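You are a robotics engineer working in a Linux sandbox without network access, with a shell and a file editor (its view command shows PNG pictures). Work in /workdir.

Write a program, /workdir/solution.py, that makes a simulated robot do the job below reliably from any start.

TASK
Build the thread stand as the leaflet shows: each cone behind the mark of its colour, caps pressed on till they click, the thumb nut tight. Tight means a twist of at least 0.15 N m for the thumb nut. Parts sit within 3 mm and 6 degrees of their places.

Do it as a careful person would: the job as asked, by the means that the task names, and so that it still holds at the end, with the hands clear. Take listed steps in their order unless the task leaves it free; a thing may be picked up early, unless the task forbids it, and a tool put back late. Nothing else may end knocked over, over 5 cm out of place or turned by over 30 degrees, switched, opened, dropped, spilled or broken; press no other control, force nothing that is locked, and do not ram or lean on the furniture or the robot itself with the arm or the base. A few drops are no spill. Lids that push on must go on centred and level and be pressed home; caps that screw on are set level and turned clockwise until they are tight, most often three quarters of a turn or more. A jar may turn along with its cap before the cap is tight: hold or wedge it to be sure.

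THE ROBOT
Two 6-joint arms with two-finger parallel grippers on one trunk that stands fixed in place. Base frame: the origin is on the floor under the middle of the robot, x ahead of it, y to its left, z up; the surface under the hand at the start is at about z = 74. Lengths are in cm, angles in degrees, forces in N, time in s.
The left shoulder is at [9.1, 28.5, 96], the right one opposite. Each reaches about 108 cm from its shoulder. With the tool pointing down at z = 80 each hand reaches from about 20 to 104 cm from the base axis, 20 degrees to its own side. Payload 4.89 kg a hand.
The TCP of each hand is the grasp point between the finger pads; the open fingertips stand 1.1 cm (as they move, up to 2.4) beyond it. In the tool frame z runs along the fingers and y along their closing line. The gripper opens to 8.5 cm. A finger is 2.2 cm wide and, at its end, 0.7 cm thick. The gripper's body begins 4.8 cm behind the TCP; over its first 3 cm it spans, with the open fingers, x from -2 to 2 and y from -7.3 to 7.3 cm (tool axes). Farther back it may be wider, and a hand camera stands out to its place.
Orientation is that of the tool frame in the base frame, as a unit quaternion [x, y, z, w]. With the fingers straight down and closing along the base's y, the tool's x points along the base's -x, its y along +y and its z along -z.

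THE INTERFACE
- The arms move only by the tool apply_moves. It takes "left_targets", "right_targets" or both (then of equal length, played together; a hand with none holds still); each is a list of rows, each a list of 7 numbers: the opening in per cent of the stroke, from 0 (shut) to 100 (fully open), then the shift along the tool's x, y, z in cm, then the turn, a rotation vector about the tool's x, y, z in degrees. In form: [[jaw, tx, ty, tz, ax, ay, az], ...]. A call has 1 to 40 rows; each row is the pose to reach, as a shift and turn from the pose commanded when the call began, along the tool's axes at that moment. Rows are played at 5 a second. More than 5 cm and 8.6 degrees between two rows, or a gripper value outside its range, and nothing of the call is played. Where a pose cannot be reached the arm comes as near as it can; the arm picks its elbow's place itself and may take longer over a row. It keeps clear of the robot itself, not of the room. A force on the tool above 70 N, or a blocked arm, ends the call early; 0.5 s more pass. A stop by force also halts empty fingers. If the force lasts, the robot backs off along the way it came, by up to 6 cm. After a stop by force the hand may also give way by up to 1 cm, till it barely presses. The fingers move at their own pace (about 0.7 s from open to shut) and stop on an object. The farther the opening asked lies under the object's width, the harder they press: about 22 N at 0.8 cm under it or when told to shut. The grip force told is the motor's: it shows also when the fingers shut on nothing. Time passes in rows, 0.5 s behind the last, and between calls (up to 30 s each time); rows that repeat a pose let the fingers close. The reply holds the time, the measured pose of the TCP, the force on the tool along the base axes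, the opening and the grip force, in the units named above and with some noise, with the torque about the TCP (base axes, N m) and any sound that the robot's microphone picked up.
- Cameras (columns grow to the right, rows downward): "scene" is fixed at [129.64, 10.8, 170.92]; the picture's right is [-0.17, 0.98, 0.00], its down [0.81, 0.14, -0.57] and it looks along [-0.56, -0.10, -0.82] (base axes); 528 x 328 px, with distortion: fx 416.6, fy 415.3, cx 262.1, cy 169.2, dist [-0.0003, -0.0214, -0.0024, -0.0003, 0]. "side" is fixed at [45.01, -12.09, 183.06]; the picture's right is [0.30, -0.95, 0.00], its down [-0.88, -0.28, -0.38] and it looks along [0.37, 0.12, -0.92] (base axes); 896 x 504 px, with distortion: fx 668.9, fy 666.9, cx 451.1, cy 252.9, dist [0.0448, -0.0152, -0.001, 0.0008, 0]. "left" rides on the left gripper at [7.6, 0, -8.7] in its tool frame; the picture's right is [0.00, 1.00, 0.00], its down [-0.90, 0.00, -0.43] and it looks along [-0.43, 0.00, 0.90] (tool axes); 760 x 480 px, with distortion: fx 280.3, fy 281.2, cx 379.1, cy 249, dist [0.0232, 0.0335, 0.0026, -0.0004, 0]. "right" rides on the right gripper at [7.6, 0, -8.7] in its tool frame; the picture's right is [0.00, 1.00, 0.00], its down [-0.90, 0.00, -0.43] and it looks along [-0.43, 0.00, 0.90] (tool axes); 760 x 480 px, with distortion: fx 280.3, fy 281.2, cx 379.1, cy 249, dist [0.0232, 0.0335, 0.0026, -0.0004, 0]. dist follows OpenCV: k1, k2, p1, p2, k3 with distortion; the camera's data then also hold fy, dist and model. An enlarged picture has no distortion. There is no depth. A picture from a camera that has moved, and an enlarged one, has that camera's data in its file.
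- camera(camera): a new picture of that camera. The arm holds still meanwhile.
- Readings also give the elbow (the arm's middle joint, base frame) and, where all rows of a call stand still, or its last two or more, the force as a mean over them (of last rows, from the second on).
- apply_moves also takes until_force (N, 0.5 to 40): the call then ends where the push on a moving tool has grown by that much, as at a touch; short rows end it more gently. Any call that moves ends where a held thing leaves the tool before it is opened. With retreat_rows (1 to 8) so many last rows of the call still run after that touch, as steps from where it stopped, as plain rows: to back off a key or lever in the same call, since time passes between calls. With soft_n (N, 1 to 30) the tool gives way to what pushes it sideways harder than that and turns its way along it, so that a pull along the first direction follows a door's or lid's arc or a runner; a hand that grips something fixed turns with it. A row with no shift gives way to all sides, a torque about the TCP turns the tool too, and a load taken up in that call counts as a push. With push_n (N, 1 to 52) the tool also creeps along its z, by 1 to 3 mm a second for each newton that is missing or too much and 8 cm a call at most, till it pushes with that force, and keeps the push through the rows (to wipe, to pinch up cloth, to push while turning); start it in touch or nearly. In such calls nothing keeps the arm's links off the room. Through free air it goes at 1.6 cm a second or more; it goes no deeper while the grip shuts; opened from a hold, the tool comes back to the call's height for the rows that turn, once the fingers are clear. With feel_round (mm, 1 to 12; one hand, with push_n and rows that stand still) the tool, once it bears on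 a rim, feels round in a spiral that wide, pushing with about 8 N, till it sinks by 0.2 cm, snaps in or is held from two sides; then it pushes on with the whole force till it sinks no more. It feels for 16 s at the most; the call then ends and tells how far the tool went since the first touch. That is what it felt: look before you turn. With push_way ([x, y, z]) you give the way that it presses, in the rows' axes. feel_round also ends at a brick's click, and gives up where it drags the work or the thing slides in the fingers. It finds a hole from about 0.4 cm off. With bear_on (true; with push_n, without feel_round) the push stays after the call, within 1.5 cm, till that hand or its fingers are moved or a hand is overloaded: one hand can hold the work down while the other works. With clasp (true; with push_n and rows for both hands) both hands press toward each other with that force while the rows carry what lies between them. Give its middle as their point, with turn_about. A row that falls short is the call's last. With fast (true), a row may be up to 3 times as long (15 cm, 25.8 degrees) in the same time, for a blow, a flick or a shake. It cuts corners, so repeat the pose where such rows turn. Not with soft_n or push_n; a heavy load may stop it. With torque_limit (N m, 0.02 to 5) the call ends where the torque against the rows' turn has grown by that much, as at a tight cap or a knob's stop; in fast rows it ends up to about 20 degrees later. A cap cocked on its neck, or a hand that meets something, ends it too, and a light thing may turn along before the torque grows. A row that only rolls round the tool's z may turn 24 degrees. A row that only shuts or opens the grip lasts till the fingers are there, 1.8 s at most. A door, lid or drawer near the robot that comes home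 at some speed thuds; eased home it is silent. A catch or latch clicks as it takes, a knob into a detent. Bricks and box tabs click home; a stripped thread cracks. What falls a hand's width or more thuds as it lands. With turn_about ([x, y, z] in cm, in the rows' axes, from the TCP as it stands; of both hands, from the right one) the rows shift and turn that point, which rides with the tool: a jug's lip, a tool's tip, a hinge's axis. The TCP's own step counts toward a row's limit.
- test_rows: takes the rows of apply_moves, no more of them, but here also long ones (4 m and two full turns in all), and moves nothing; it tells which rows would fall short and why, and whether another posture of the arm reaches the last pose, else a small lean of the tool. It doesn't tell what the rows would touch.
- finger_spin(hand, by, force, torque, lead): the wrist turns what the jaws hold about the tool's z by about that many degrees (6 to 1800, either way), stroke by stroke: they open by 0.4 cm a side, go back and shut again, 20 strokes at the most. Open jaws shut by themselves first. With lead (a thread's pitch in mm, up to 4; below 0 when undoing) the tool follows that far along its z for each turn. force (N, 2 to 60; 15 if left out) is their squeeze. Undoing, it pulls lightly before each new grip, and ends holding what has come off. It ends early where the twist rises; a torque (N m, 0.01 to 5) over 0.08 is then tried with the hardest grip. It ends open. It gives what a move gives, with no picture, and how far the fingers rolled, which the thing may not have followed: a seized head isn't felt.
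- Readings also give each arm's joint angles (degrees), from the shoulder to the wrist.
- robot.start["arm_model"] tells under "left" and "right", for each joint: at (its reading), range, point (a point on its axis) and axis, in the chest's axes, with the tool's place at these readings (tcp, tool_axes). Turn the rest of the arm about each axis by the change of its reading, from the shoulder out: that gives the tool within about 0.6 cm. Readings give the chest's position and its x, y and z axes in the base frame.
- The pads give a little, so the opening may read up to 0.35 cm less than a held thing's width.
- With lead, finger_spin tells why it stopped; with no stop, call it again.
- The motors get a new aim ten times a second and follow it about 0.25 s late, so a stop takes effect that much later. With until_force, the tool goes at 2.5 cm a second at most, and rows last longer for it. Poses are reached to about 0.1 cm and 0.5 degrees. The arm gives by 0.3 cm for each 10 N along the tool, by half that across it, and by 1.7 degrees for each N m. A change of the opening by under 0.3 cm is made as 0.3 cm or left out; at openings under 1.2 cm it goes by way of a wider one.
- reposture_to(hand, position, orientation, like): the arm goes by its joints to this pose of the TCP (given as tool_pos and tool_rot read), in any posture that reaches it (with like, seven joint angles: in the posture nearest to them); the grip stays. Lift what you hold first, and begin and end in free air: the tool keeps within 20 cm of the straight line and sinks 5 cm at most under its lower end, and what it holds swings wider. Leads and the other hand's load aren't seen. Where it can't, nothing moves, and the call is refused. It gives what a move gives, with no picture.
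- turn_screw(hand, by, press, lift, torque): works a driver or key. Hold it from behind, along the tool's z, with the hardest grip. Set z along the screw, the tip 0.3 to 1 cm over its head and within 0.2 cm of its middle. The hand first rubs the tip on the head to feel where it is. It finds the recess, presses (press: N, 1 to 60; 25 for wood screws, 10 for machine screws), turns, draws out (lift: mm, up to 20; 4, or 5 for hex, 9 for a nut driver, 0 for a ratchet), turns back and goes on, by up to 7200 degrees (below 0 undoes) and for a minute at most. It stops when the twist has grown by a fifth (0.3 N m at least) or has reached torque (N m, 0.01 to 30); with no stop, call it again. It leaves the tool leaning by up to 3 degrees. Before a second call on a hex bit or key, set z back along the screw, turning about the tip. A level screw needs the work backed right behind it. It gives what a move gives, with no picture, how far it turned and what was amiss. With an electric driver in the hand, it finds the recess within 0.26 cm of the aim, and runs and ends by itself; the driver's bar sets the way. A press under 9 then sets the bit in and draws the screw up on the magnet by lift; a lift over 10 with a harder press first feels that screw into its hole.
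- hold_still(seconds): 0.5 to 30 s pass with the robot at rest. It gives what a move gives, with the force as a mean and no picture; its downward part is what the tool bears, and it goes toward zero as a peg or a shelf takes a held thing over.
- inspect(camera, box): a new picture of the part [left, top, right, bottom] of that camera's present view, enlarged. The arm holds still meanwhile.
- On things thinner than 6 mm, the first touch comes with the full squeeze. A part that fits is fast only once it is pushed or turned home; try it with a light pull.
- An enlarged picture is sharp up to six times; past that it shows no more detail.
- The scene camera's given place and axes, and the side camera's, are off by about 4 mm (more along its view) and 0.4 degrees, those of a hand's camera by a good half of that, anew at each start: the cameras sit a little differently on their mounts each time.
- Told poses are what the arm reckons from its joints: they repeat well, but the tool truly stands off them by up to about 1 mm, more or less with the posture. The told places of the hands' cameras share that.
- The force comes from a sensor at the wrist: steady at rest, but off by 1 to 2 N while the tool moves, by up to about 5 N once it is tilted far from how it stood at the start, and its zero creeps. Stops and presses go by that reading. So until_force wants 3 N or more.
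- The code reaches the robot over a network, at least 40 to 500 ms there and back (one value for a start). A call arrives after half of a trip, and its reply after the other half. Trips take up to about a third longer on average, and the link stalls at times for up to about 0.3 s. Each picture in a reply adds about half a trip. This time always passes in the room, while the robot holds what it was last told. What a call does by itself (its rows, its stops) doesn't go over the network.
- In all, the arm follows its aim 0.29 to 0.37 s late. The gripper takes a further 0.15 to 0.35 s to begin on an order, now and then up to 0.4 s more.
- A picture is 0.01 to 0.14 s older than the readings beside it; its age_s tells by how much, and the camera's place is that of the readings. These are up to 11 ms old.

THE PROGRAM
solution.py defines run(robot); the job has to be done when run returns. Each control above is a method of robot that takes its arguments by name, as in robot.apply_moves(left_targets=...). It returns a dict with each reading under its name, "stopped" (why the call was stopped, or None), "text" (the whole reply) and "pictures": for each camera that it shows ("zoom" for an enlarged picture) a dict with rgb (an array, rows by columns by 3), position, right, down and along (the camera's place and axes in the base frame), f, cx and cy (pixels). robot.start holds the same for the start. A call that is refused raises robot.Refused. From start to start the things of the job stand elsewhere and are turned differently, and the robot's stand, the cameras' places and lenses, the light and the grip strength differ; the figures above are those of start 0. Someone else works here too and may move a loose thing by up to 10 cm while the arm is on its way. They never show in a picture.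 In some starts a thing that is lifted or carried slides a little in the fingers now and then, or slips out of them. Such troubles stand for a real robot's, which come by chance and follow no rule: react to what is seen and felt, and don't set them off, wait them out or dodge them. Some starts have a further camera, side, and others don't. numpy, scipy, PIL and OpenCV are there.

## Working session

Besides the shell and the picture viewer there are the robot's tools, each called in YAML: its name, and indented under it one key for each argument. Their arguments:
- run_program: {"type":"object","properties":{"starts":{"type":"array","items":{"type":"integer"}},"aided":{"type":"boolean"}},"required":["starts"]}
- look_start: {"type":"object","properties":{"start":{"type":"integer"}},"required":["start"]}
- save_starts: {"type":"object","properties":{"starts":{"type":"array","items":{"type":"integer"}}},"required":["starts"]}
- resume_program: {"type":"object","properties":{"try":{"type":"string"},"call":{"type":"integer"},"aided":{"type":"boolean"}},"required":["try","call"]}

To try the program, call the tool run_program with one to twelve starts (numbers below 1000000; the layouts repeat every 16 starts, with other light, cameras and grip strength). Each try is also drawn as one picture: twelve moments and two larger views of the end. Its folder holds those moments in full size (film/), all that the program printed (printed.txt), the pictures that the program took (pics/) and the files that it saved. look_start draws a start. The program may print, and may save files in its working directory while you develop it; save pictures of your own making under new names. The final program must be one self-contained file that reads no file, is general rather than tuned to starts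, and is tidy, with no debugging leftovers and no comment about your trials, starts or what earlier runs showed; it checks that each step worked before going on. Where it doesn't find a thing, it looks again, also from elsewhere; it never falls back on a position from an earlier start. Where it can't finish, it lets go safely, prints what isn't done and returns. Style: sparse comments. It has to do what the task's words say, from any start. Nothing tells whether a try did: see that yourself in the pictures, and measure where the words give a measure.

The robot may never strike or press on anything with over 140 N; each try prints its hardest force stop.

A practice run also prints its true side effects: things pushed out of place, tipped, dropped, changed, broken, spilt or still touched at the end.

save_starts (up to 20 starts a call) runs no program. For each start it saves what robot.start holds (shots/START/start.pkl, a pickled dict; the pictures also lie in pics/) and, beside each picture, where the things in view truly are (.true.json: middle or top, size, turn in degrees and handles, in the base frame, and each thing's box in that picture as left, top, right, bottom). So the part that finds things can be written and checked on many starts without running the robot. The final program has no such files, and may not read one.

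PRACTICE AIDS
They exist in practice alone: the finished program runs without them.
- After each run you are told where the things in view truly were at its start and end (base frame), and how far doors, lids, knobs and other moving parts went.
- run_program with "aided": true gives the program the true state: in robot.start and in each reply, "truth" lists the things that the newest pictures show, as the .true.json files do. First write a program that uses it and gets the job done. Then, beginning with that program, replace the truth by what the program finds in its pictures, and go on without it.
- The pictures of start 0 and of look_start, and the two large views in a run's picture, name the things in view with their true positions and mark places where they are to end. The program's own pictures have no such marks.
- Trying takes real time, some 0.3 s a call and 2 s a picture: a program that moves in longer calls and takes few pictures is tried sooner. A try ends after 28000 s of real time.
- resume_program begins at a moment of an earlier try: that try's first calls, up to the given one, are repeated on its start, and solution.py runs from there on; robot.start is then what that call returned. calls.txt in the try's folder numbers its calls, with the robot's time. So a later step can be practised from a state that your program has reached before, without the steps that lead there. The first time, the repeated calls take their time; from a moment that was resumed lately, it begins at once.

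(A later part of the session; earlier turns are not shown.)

View /workdir/runs/034_start330/film.png

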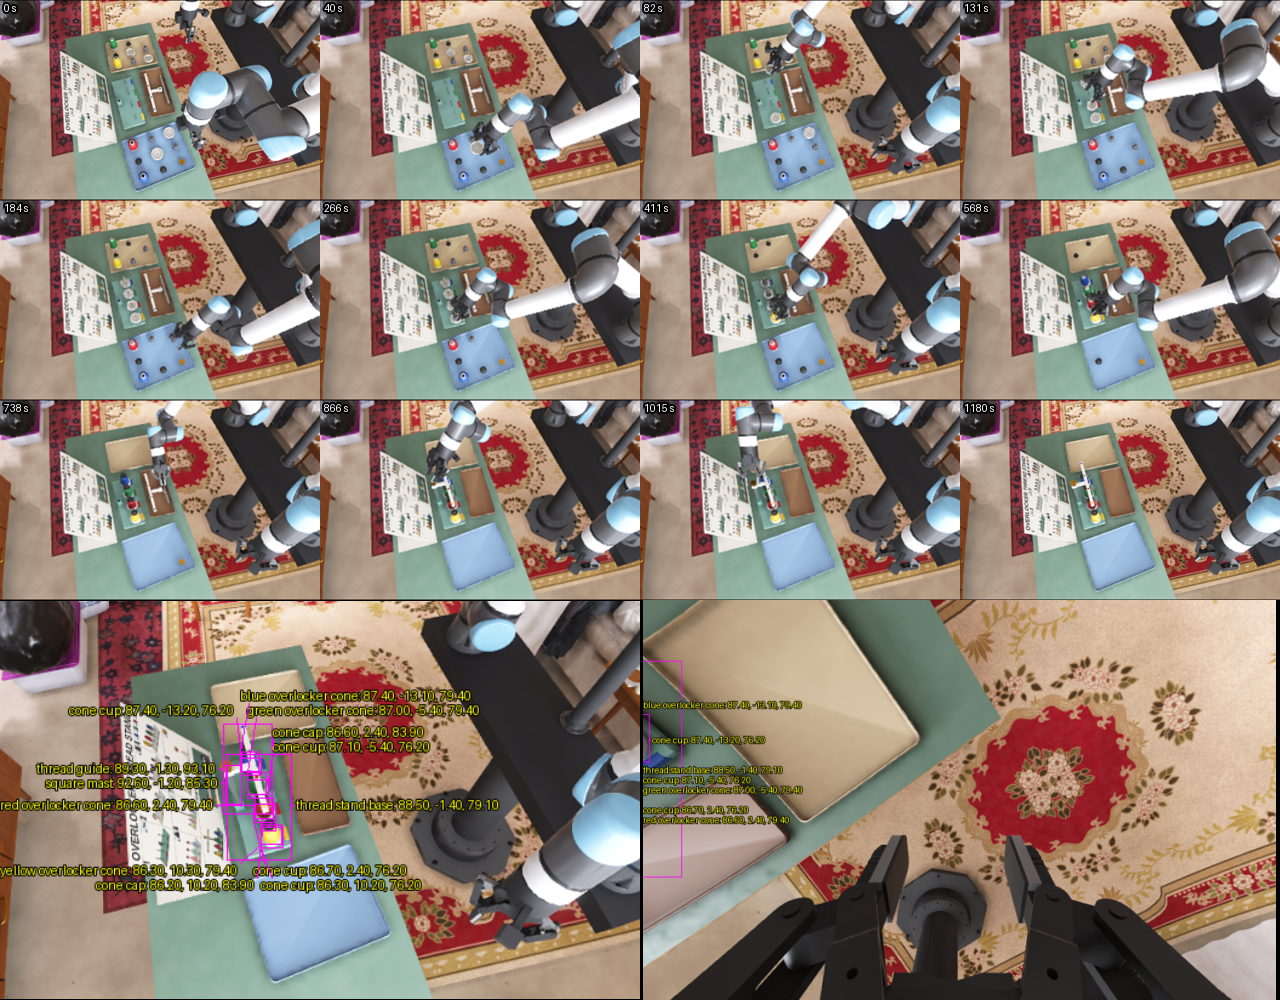

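```bash
cd /workdir && ls runs/034_start330 && ls runs/034_start330/pics | wc -l && ls runs/034_start330/film && cat runs/034_start330/printed.txt && grep -n -i -E "left the tool|thud|stopped" runs/034_start330/calls.txt | head -40; head -5 runs/034_start330/calls.txt
```

```text
calls.txt
film
film.png
pics
printed.txt
solution.py
208
00_0s.png
01_40s.png
02_82s.png
03_131s.png
04_184s.png
05_266s.png
06_411s.png
07_568s.png
08_738s.png
09_866s.png
10_1015s.png
11_1180s.png
Trying again: the left arm was stopped: stopped in row 6 (left hand): the held thing left the tool; the commanded pose is now the measured one.
The thread stand is built.
1 0.1 s inspect
2 0.7 s inspect
3 5.8 s apply_moves
4 10.5 s apply_moves
5 14.0 s apply_moves
```

```bash
cd /workdir && ls runs/034_start330/pics | grep png | tr '\n' ' '; cat q1.py
```

```text
000_left.png 000_right.png 000_scene.png 000_side.png 001_zoom.png 002_zoom.png 008_zoom.png 010_zoom.png 014_zoom.png 016_zoom.png 021_zoom.png 028_zoom.png 038_zoom.png 042_zoom.png 046_zoom.png 054_zoom.png 061_zoom.png 065_zoom.png 069_zoom.png 076_zoom.png 084_zoom.png 088_zoom.png 091_zoom.png 099_zoom.png 107_zoom.png 111_zoom.png 115_zoom.png 118_zoom.png 120_zoom.png 124_zoom.png 134_zoom.png 137_zoom.png 140_zoom.png 143_zoom.png 146_zoom.png 149_zoom.png 152_zoom.png 159_zoom.png 166_zoom.png 169_zoom.png 173_zoom.png 179_zoom.png 186_zoom.png 189_zoom.png 193_zoom.png 199_zoom.png 209_zoom.png 213_zoom.png 216_zoom.png 223_zoom.png 230_zoom.png 232_zoom.png 236_zoom.png 242_zoom.png 250_zoom.png 253_zoom.png 256_zoom.png 263_zoom.png 270_zoom.png 273_zoom.png 276_zoom.png 282_zoom.png 293_zoom.png 296_zoom.png 299_zoom.png 306_zoom.png 307_right.png 313_zoom.png 316_zoom.png 320_zoom.png 326_zoom.png 338_zoom.png 341_zoom.png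 344_zoom.png 350_zoom.png 356_zoom.png 361_zoom.png 367_zoom.png 379_zoom.png 382_zoom.png 385_zoom.png 391_zoom.png 404_zoom.png 407_zoom.png 410_zoom.png 416_zoom.png 428_zoom.png 430_zoom.png 434_zoom.png 443_right.png 445_right.png 446_zoom.png 451_right.png 454_right.png 455_zoom.png 465_zoom.png 469_zoom.png 479_zoom.png 480_right.png 489_zoom.png 493_zoom.png 499_zoom.png 500_left.png 666_zoom.png from dev import *
import sys
P=load(sys.argv[1])
ks=[int(k) for k in sys.argv[2:]]
mont([cv2.resize(np.uint8(P[k]['pic']['rgb']),(760,480)) for k in ks],'o.png',2,None,ks)
```

```bash
cd /workdir && cat > mp.py <<'E'
import sys,glob,cv2,numpy as np
run=sys.argv[1]; ks=sys.argv[2:]
ims=[]
for k in ks:
    f=glob.glob(f'runs/{run}/pics/{int(k):03d}_*.png')[0]
    im=cv2.resize(cv2.imread(f),(400,253)); cv2.putText(im,k,(4,20),0,0.7,(0,255,255),2); ims.append(im)
while len(ims)%4: ims.append(np.zeros_like(ims[0]))
cv2.imwrite('o.png',np.vstack([np.hstack(ims[i:i+4]) for i in range(0,len(ims),4)]))
E
python3 mp.py 034_start330 115 118 124 134 137 140 143 146 149 152 159 166 186 209 230 250 256 263 270 293
```

```text
(no output)
```

View /workdir/o.png

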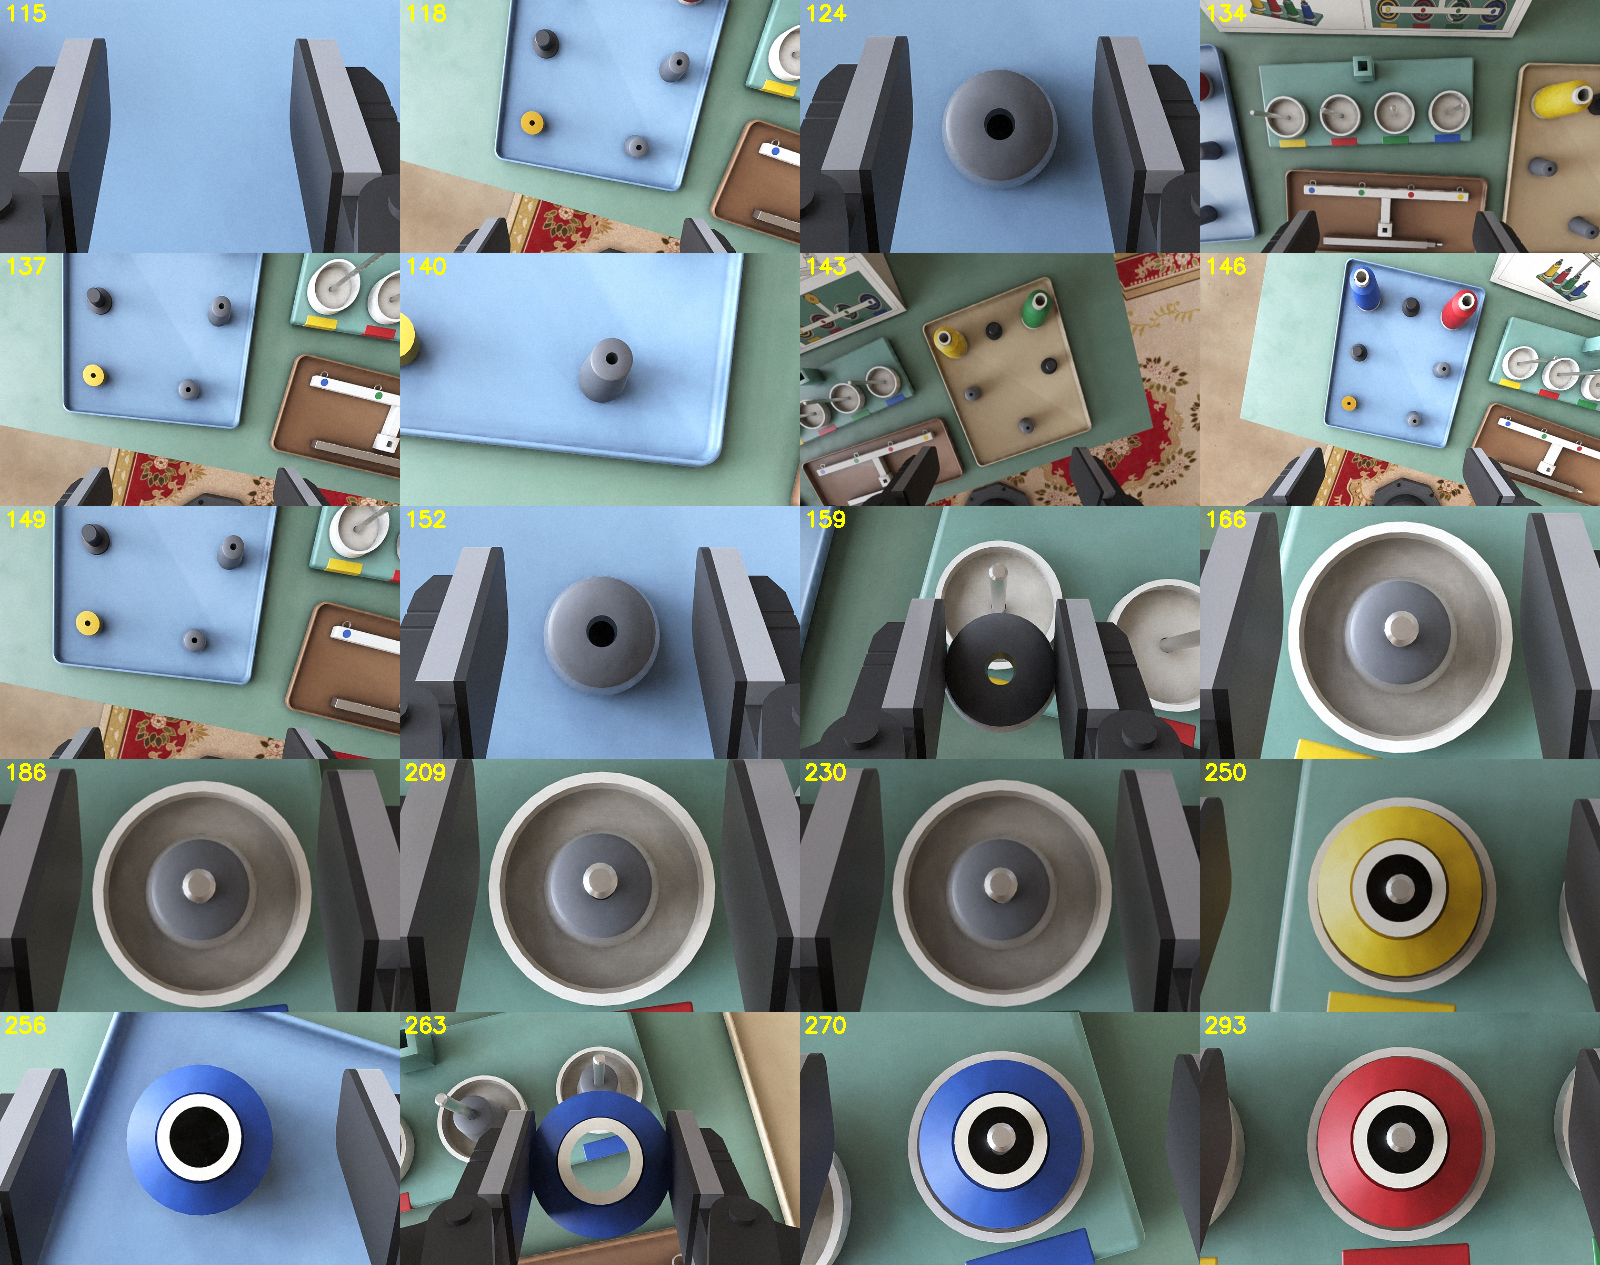

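```bash
cd /workdir && for s in $(seq 324 335); do echo $s $(ls runs/034_start$s/pics | grep png | tail -6 | tr '\n' ' '); done
cat > endm.py <<'E'
import sys,glob,cv2,numpy as np
run=sys.argv[1]
ims=[]
for d in sorted(glob.glob(f'runs/{run}_start*')):
    f=sorted(glob.glob(d+'/pics/*_zoom.png'))[-1]
    im=cv2.resize(cv2.imread(f),(400,253)); cv2.putText(im,d[-3:]+' '+f[-12:-9],(4,20),0,0.7,(0,255,255),2); ims.append(im)
while len(ims)%4: ims.append(np.zeros_like(ims[0]))
cv2.imwrite('o.png',np.vstack([np.hstack(ims[i:i+4]) for i in range(0,len(ims),4)]))
ims=[]
for d in sorted(glob.glob(f'runs/{run}_start*')):
    f=sorted(glob.glob(d+'/film/*.png'))[-1]
    im=cv2.imread(f); im=cv2.resize(im,(640,400)); cv2.putText(im,d[-3:],(4,20),0,0.7,(0,255,255),2); ims.append(im)
while len(ims)%3: ims.append(np.zeros_like(ims[0]))
cv2.imwrite('o2.png',np.vstack([np.hstack(ims[i:i+3]) for i in range(0,len(ims),3)]))
E
python3 endm.py 034
```

```text
324 427_right.png 437_zoom.png 442_zoom.png 448_zoom.png 449_left.png 611_zoom.png
325 453_zoom.png 462_zoom.png 466_zoom.png 472_zoom.png 473_left.png 695_zoom.png
326 482_right.png 490_zoom.png 495_zoom.png 501_zoom.png 502_left.png 679_zoom.png
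327 442_zoom.png 449_zoom.png 453_zoom.png 460_zoom.png 461_right.png 602_zoom.png
328 434_right.png 443_zoom.png 447_zoom.png 454_zoom.png 455_left.png 635_zoom.png
329 455_zoom.png 463_zoom.png 468_zoom.png 475_zoom.png 476_left.png 632_zoom.png
330 480_right.png 489_zoom.png 493_zoom.png 499_zoom.png 500_left.png 666_zoom.png
331 588_zoom.png 590_zoom.png 594_zoom.png 600_zoom.png 601_left.png 777_zoom.png
332 452_zoom.png 466_zoom.png 470_zoom.png 476_zoom.png 477_left.png 731_zoom.png
333 473_zoom.png 484_zoom.png 488_zoom.png 494_zoom.png 495_left.png 642_zoom.png
334 420_right.png 428_zoom.png 432_zoom.png 439_zoom.png 440_left.png 590_zoom.png
335 431_zoom.png 438_zoom.png 442_zoom.png 448_zoom.png 449_left.png 624_zoom.png
```

View /workdir/o.png

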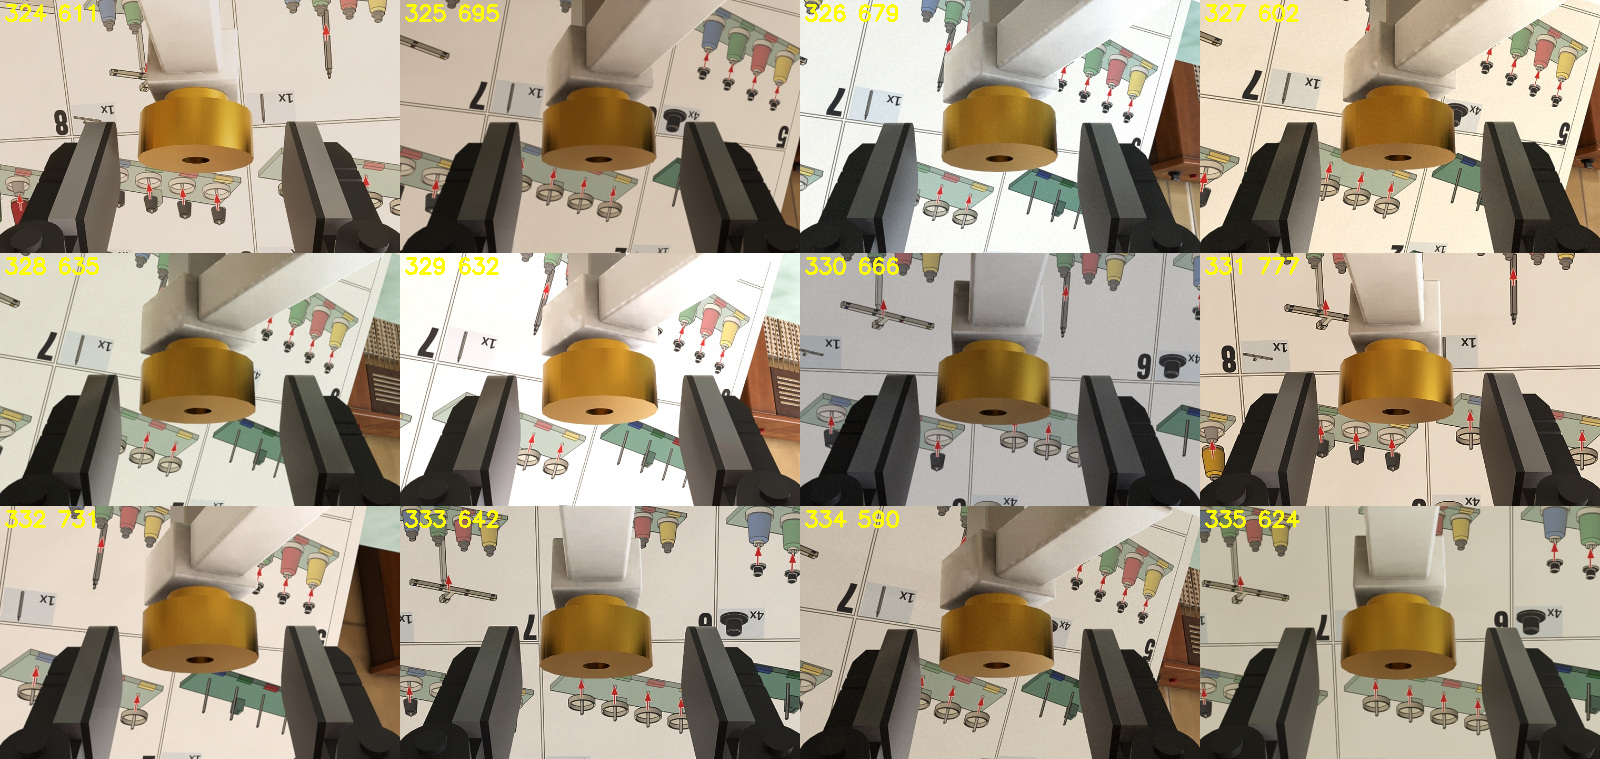

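View /workdir/o2.png

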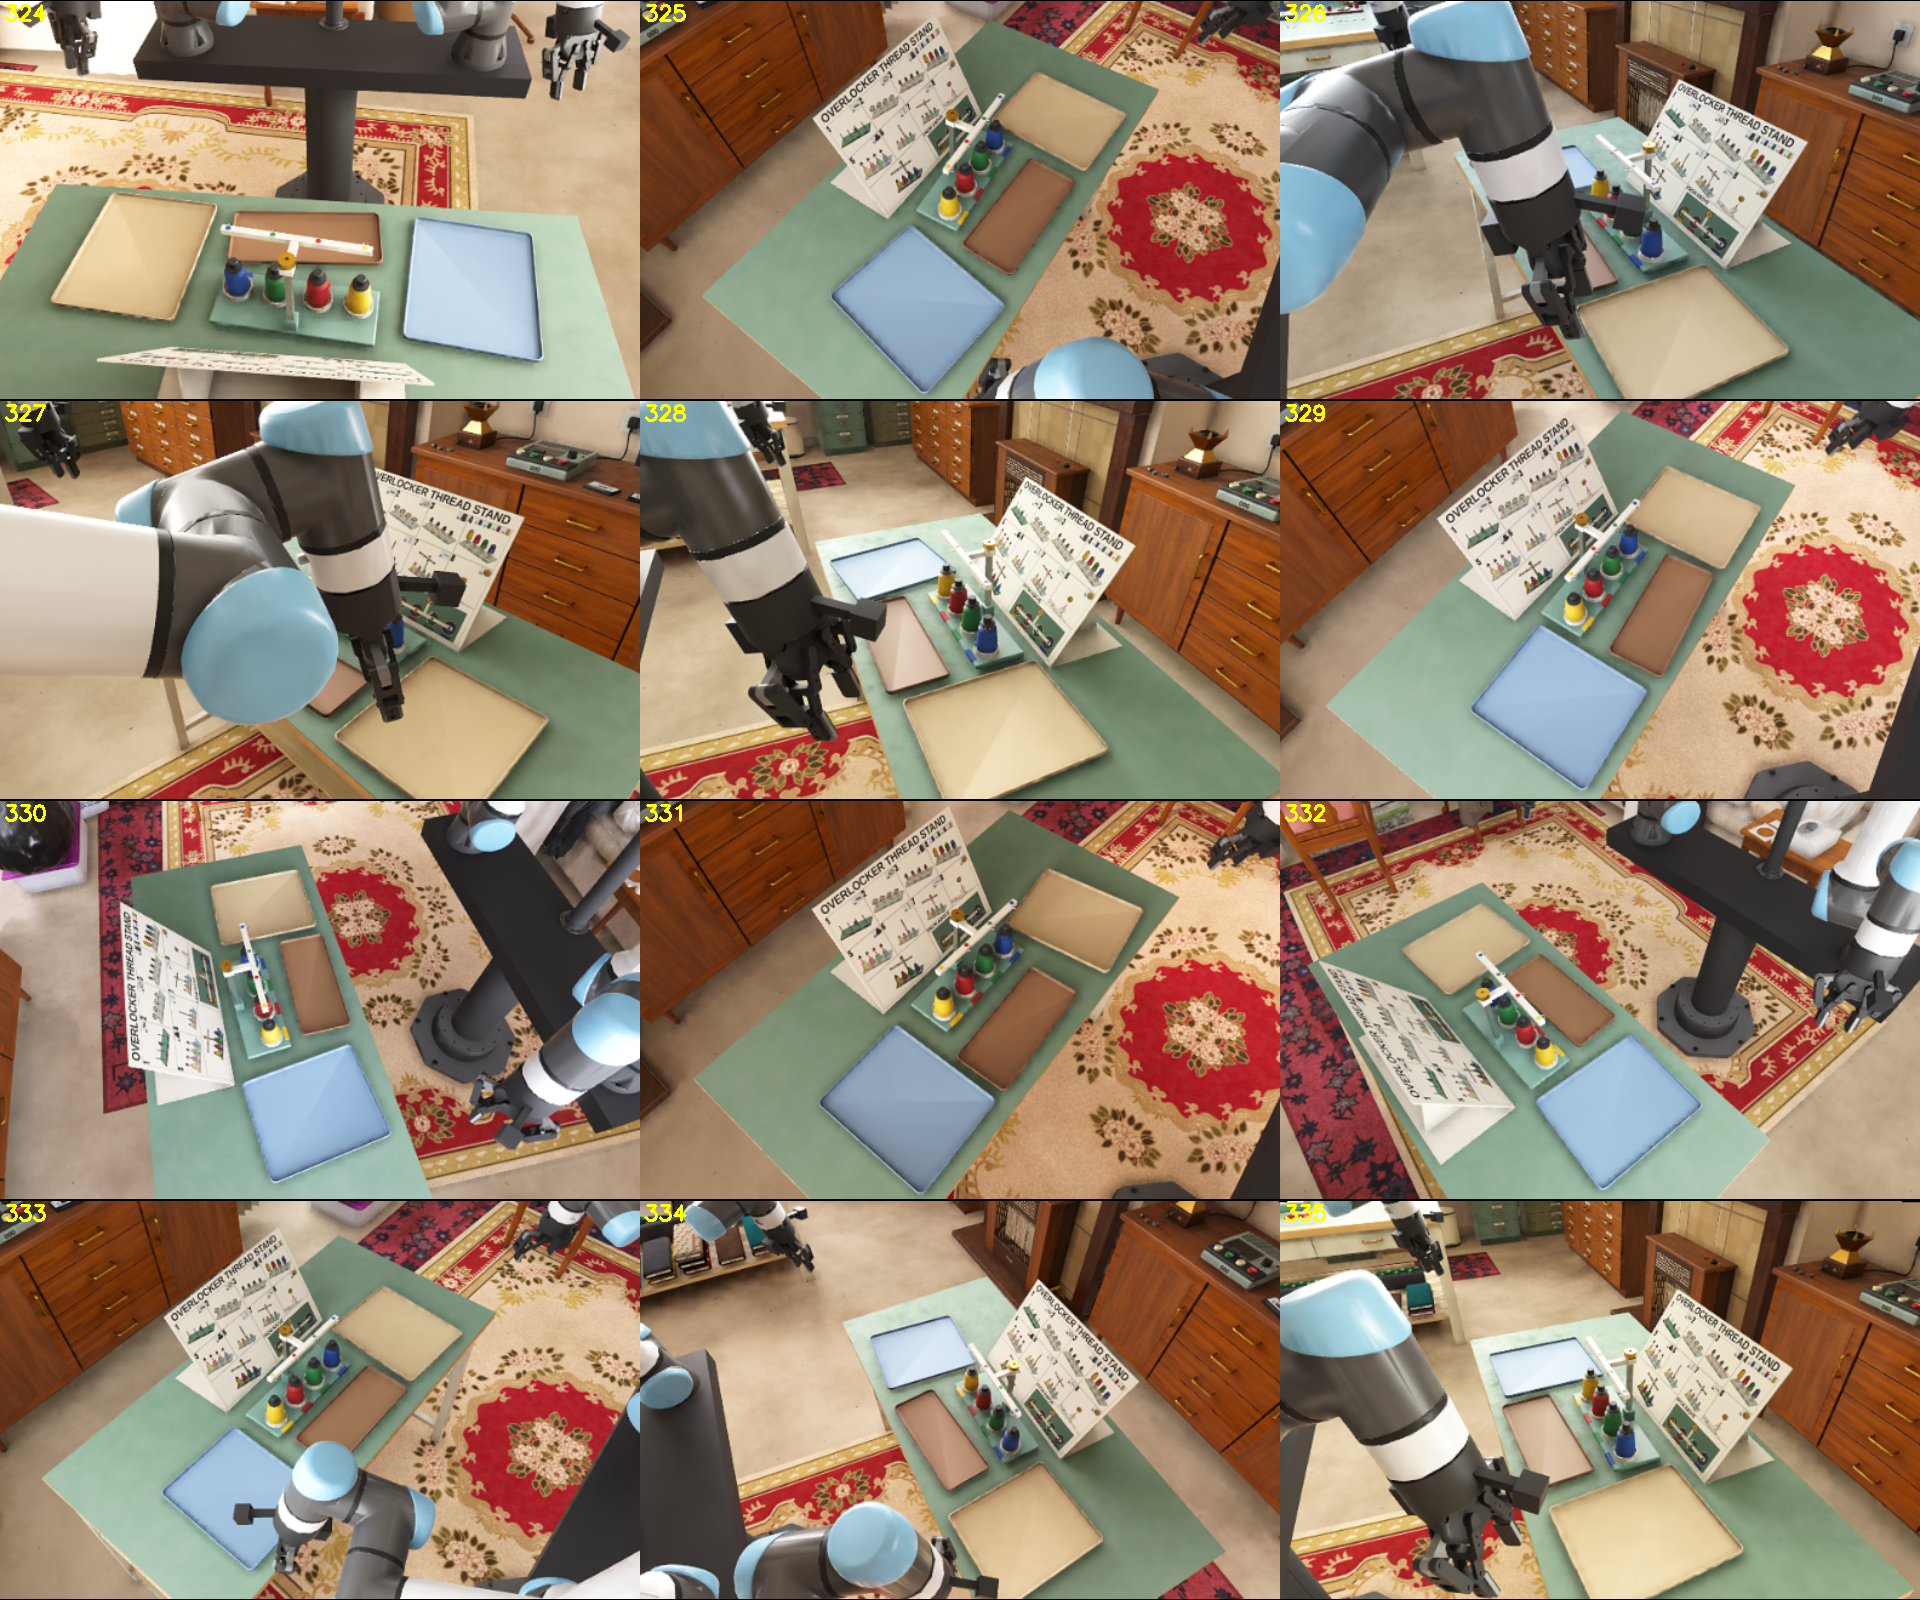

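```bash
cd /workdir && ls runs/034_start325/pics | grep png | head -50 | tr '\n' ' '; python3 mp.py 034_start325 $(ls runs/034_start325/pics | grep png | sed -n 7,38p | cut -c1-3)
```

```text
000_left.png 000_right.png 000_scene.png 000_side.png 001_zoom.png 002_zoom.png 008_zoom.png 011_zoom.png 015_zoom.png 017_zoom.png 020_zoom.png 022_zoom.png 025_zoom.png 027_zoom.png 030_zoom.png 032_zoom.png 035_zoom.png 037_zoom.png 040_zoom.png 042_zoom.png 045_zoom.png 047_zoom.png 050_zoom.png 054_zoom.png 056_zoom.png 060_zoom.png 063_zoom.png 067_zoom.png 074_zoom.png 082_zoom.png 086_zoom.png 090_zoom.png 097_zoom.png 104_zoom.png 108_zoom.png 112_zoom.png 119_zoom.png 126_zoom.png 129_zoom.png 133_zoom.png 140_zoom.png 147_zoom.png 150_zoom.png 154_zoom.png 161_zoom.png 167_zoom.png 171_zoom.png 174_zoom.png 181_zoom.png 188_zoom.png 
```

View /workdir/o.png

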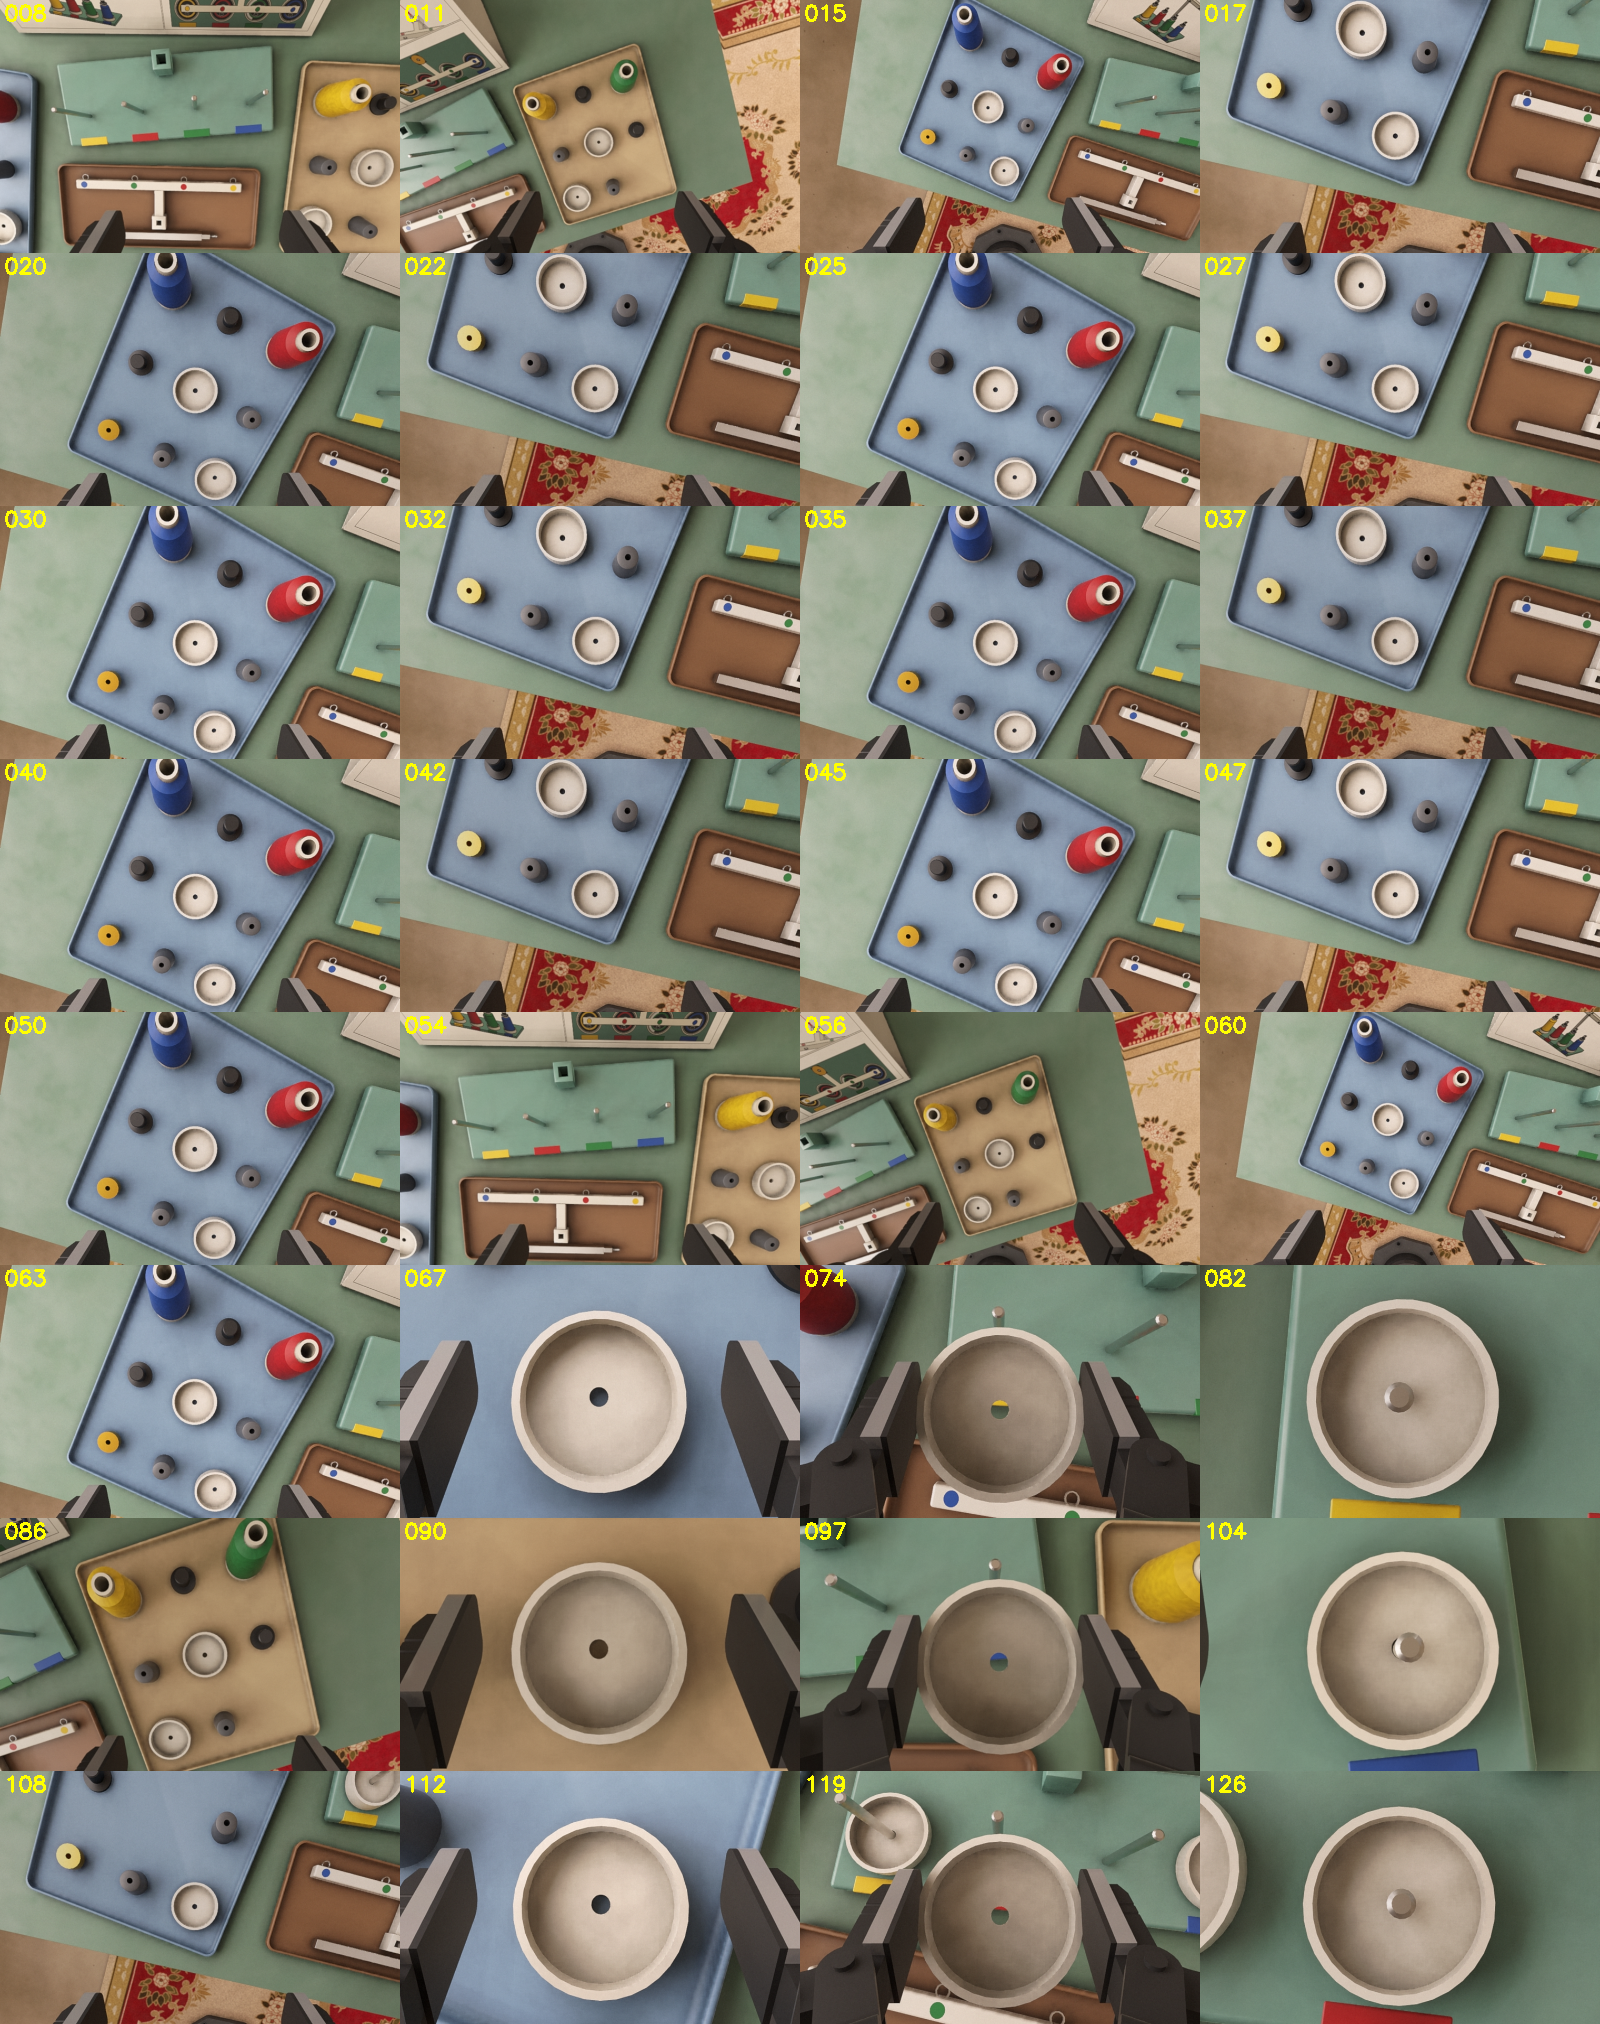

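```bash
cd /workdir && ls runs/034_start331/pics | grep png | tr '\n' ' '; python3 mp.py 034_start331 $(ls runs/034_start331/pics | grep png | sed -n 26,57p | cut -c1-3)
```

```text
000_left.png 000_right.png 000_scene.png 000_side.png 001_zoom.png 002_zoom.png 008_zoom.png 011_zoom.png 015_zoom.png 017_zoom.png 022_zoom.png 030_zoom.png 038_zoom.png 042_zoom.png 047_zoom.png 055_zoom.png 063_zoom.png 067_zoom.png 071_zoom.png 079_zoom.png 090_zoom.png 094_zoom.png 098_zoom.png 105_zoom.png 113_zoom.png 117_zoom.png 120_zoom.png 127_zoom.png 134_zoom.png 138_zoom.png 141_zoom.png 148_zoom.png 155_zoom.png 158_zoom.png 162_zoom.png 165_zoom.png 173_zoom.png 181_zoom.png 183_zoom.png 186_zoom.png 189_zoom.png 192_zoom.png 194_zoom.png 198_zoom.png 200_zoom.png 202_zoom.png 205_zoom.png 209_zoom.png 211_zoom.png 214_zoom.png 216_zoom.png 220_zoom.png 222_zoom.png 226_zoom.png 228_zoom.png 231_zoom.png 233_zoom.png 236_zoom.png 240_zoom.png 243_zoom.png 249_zoom.png 250_left.png 257_zoom.png 260_zoom.png 263_zoom.png 271_zoom.png 272_right.png 280_zoom.png 283_zoom.png 286_zoom.png 293_zoom.png 294_left.png 300_zoom.png 302_zoom.png 305_zoom.png 312_zoom.png 313_left.png 320_zoom.png 323_zoom.png 327_zoom.png 333_zoom.png 334_right.png 340_zoom.png 344_zoom.png 347_zoom.png 354_zoom.png 355_left.png 366_zoom.png 369_zoom.png 372_zoom.png 378_zoom.png 379_right.png 390_zoom.png 393_zoom.png 396_zoom.png 403_zoom.png 404_left.png 416_zoom.png 419_zoom.png 422_zoom.png 429_zoom.png 430_right.png 441_zoom.png 443_zoom.png 447_zoom.png 456_right.png 458_right.png 459_zoom.png 469_zoom.png 474_zoom.png 483_zoom.png 484_right.png 492_zoom.png 497_zoom.png 506_zoom.png 509_zoom.png 511_zoom.png 515_zoom.png 523_zoom.png 525_zoom.png 530_zoom.png 543_zoom.png 545_zoom.png 550_zoom.png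 560_zoom.png 563_zoom.png 565_zoom.png 569_zoom.png 580_zoom.png 582_zoom.png 585_zoom.png 588_zoom.png 590_zoom.png 594_zoom.png 600_zoom.png 601_left.png 777_zoom.png 
```

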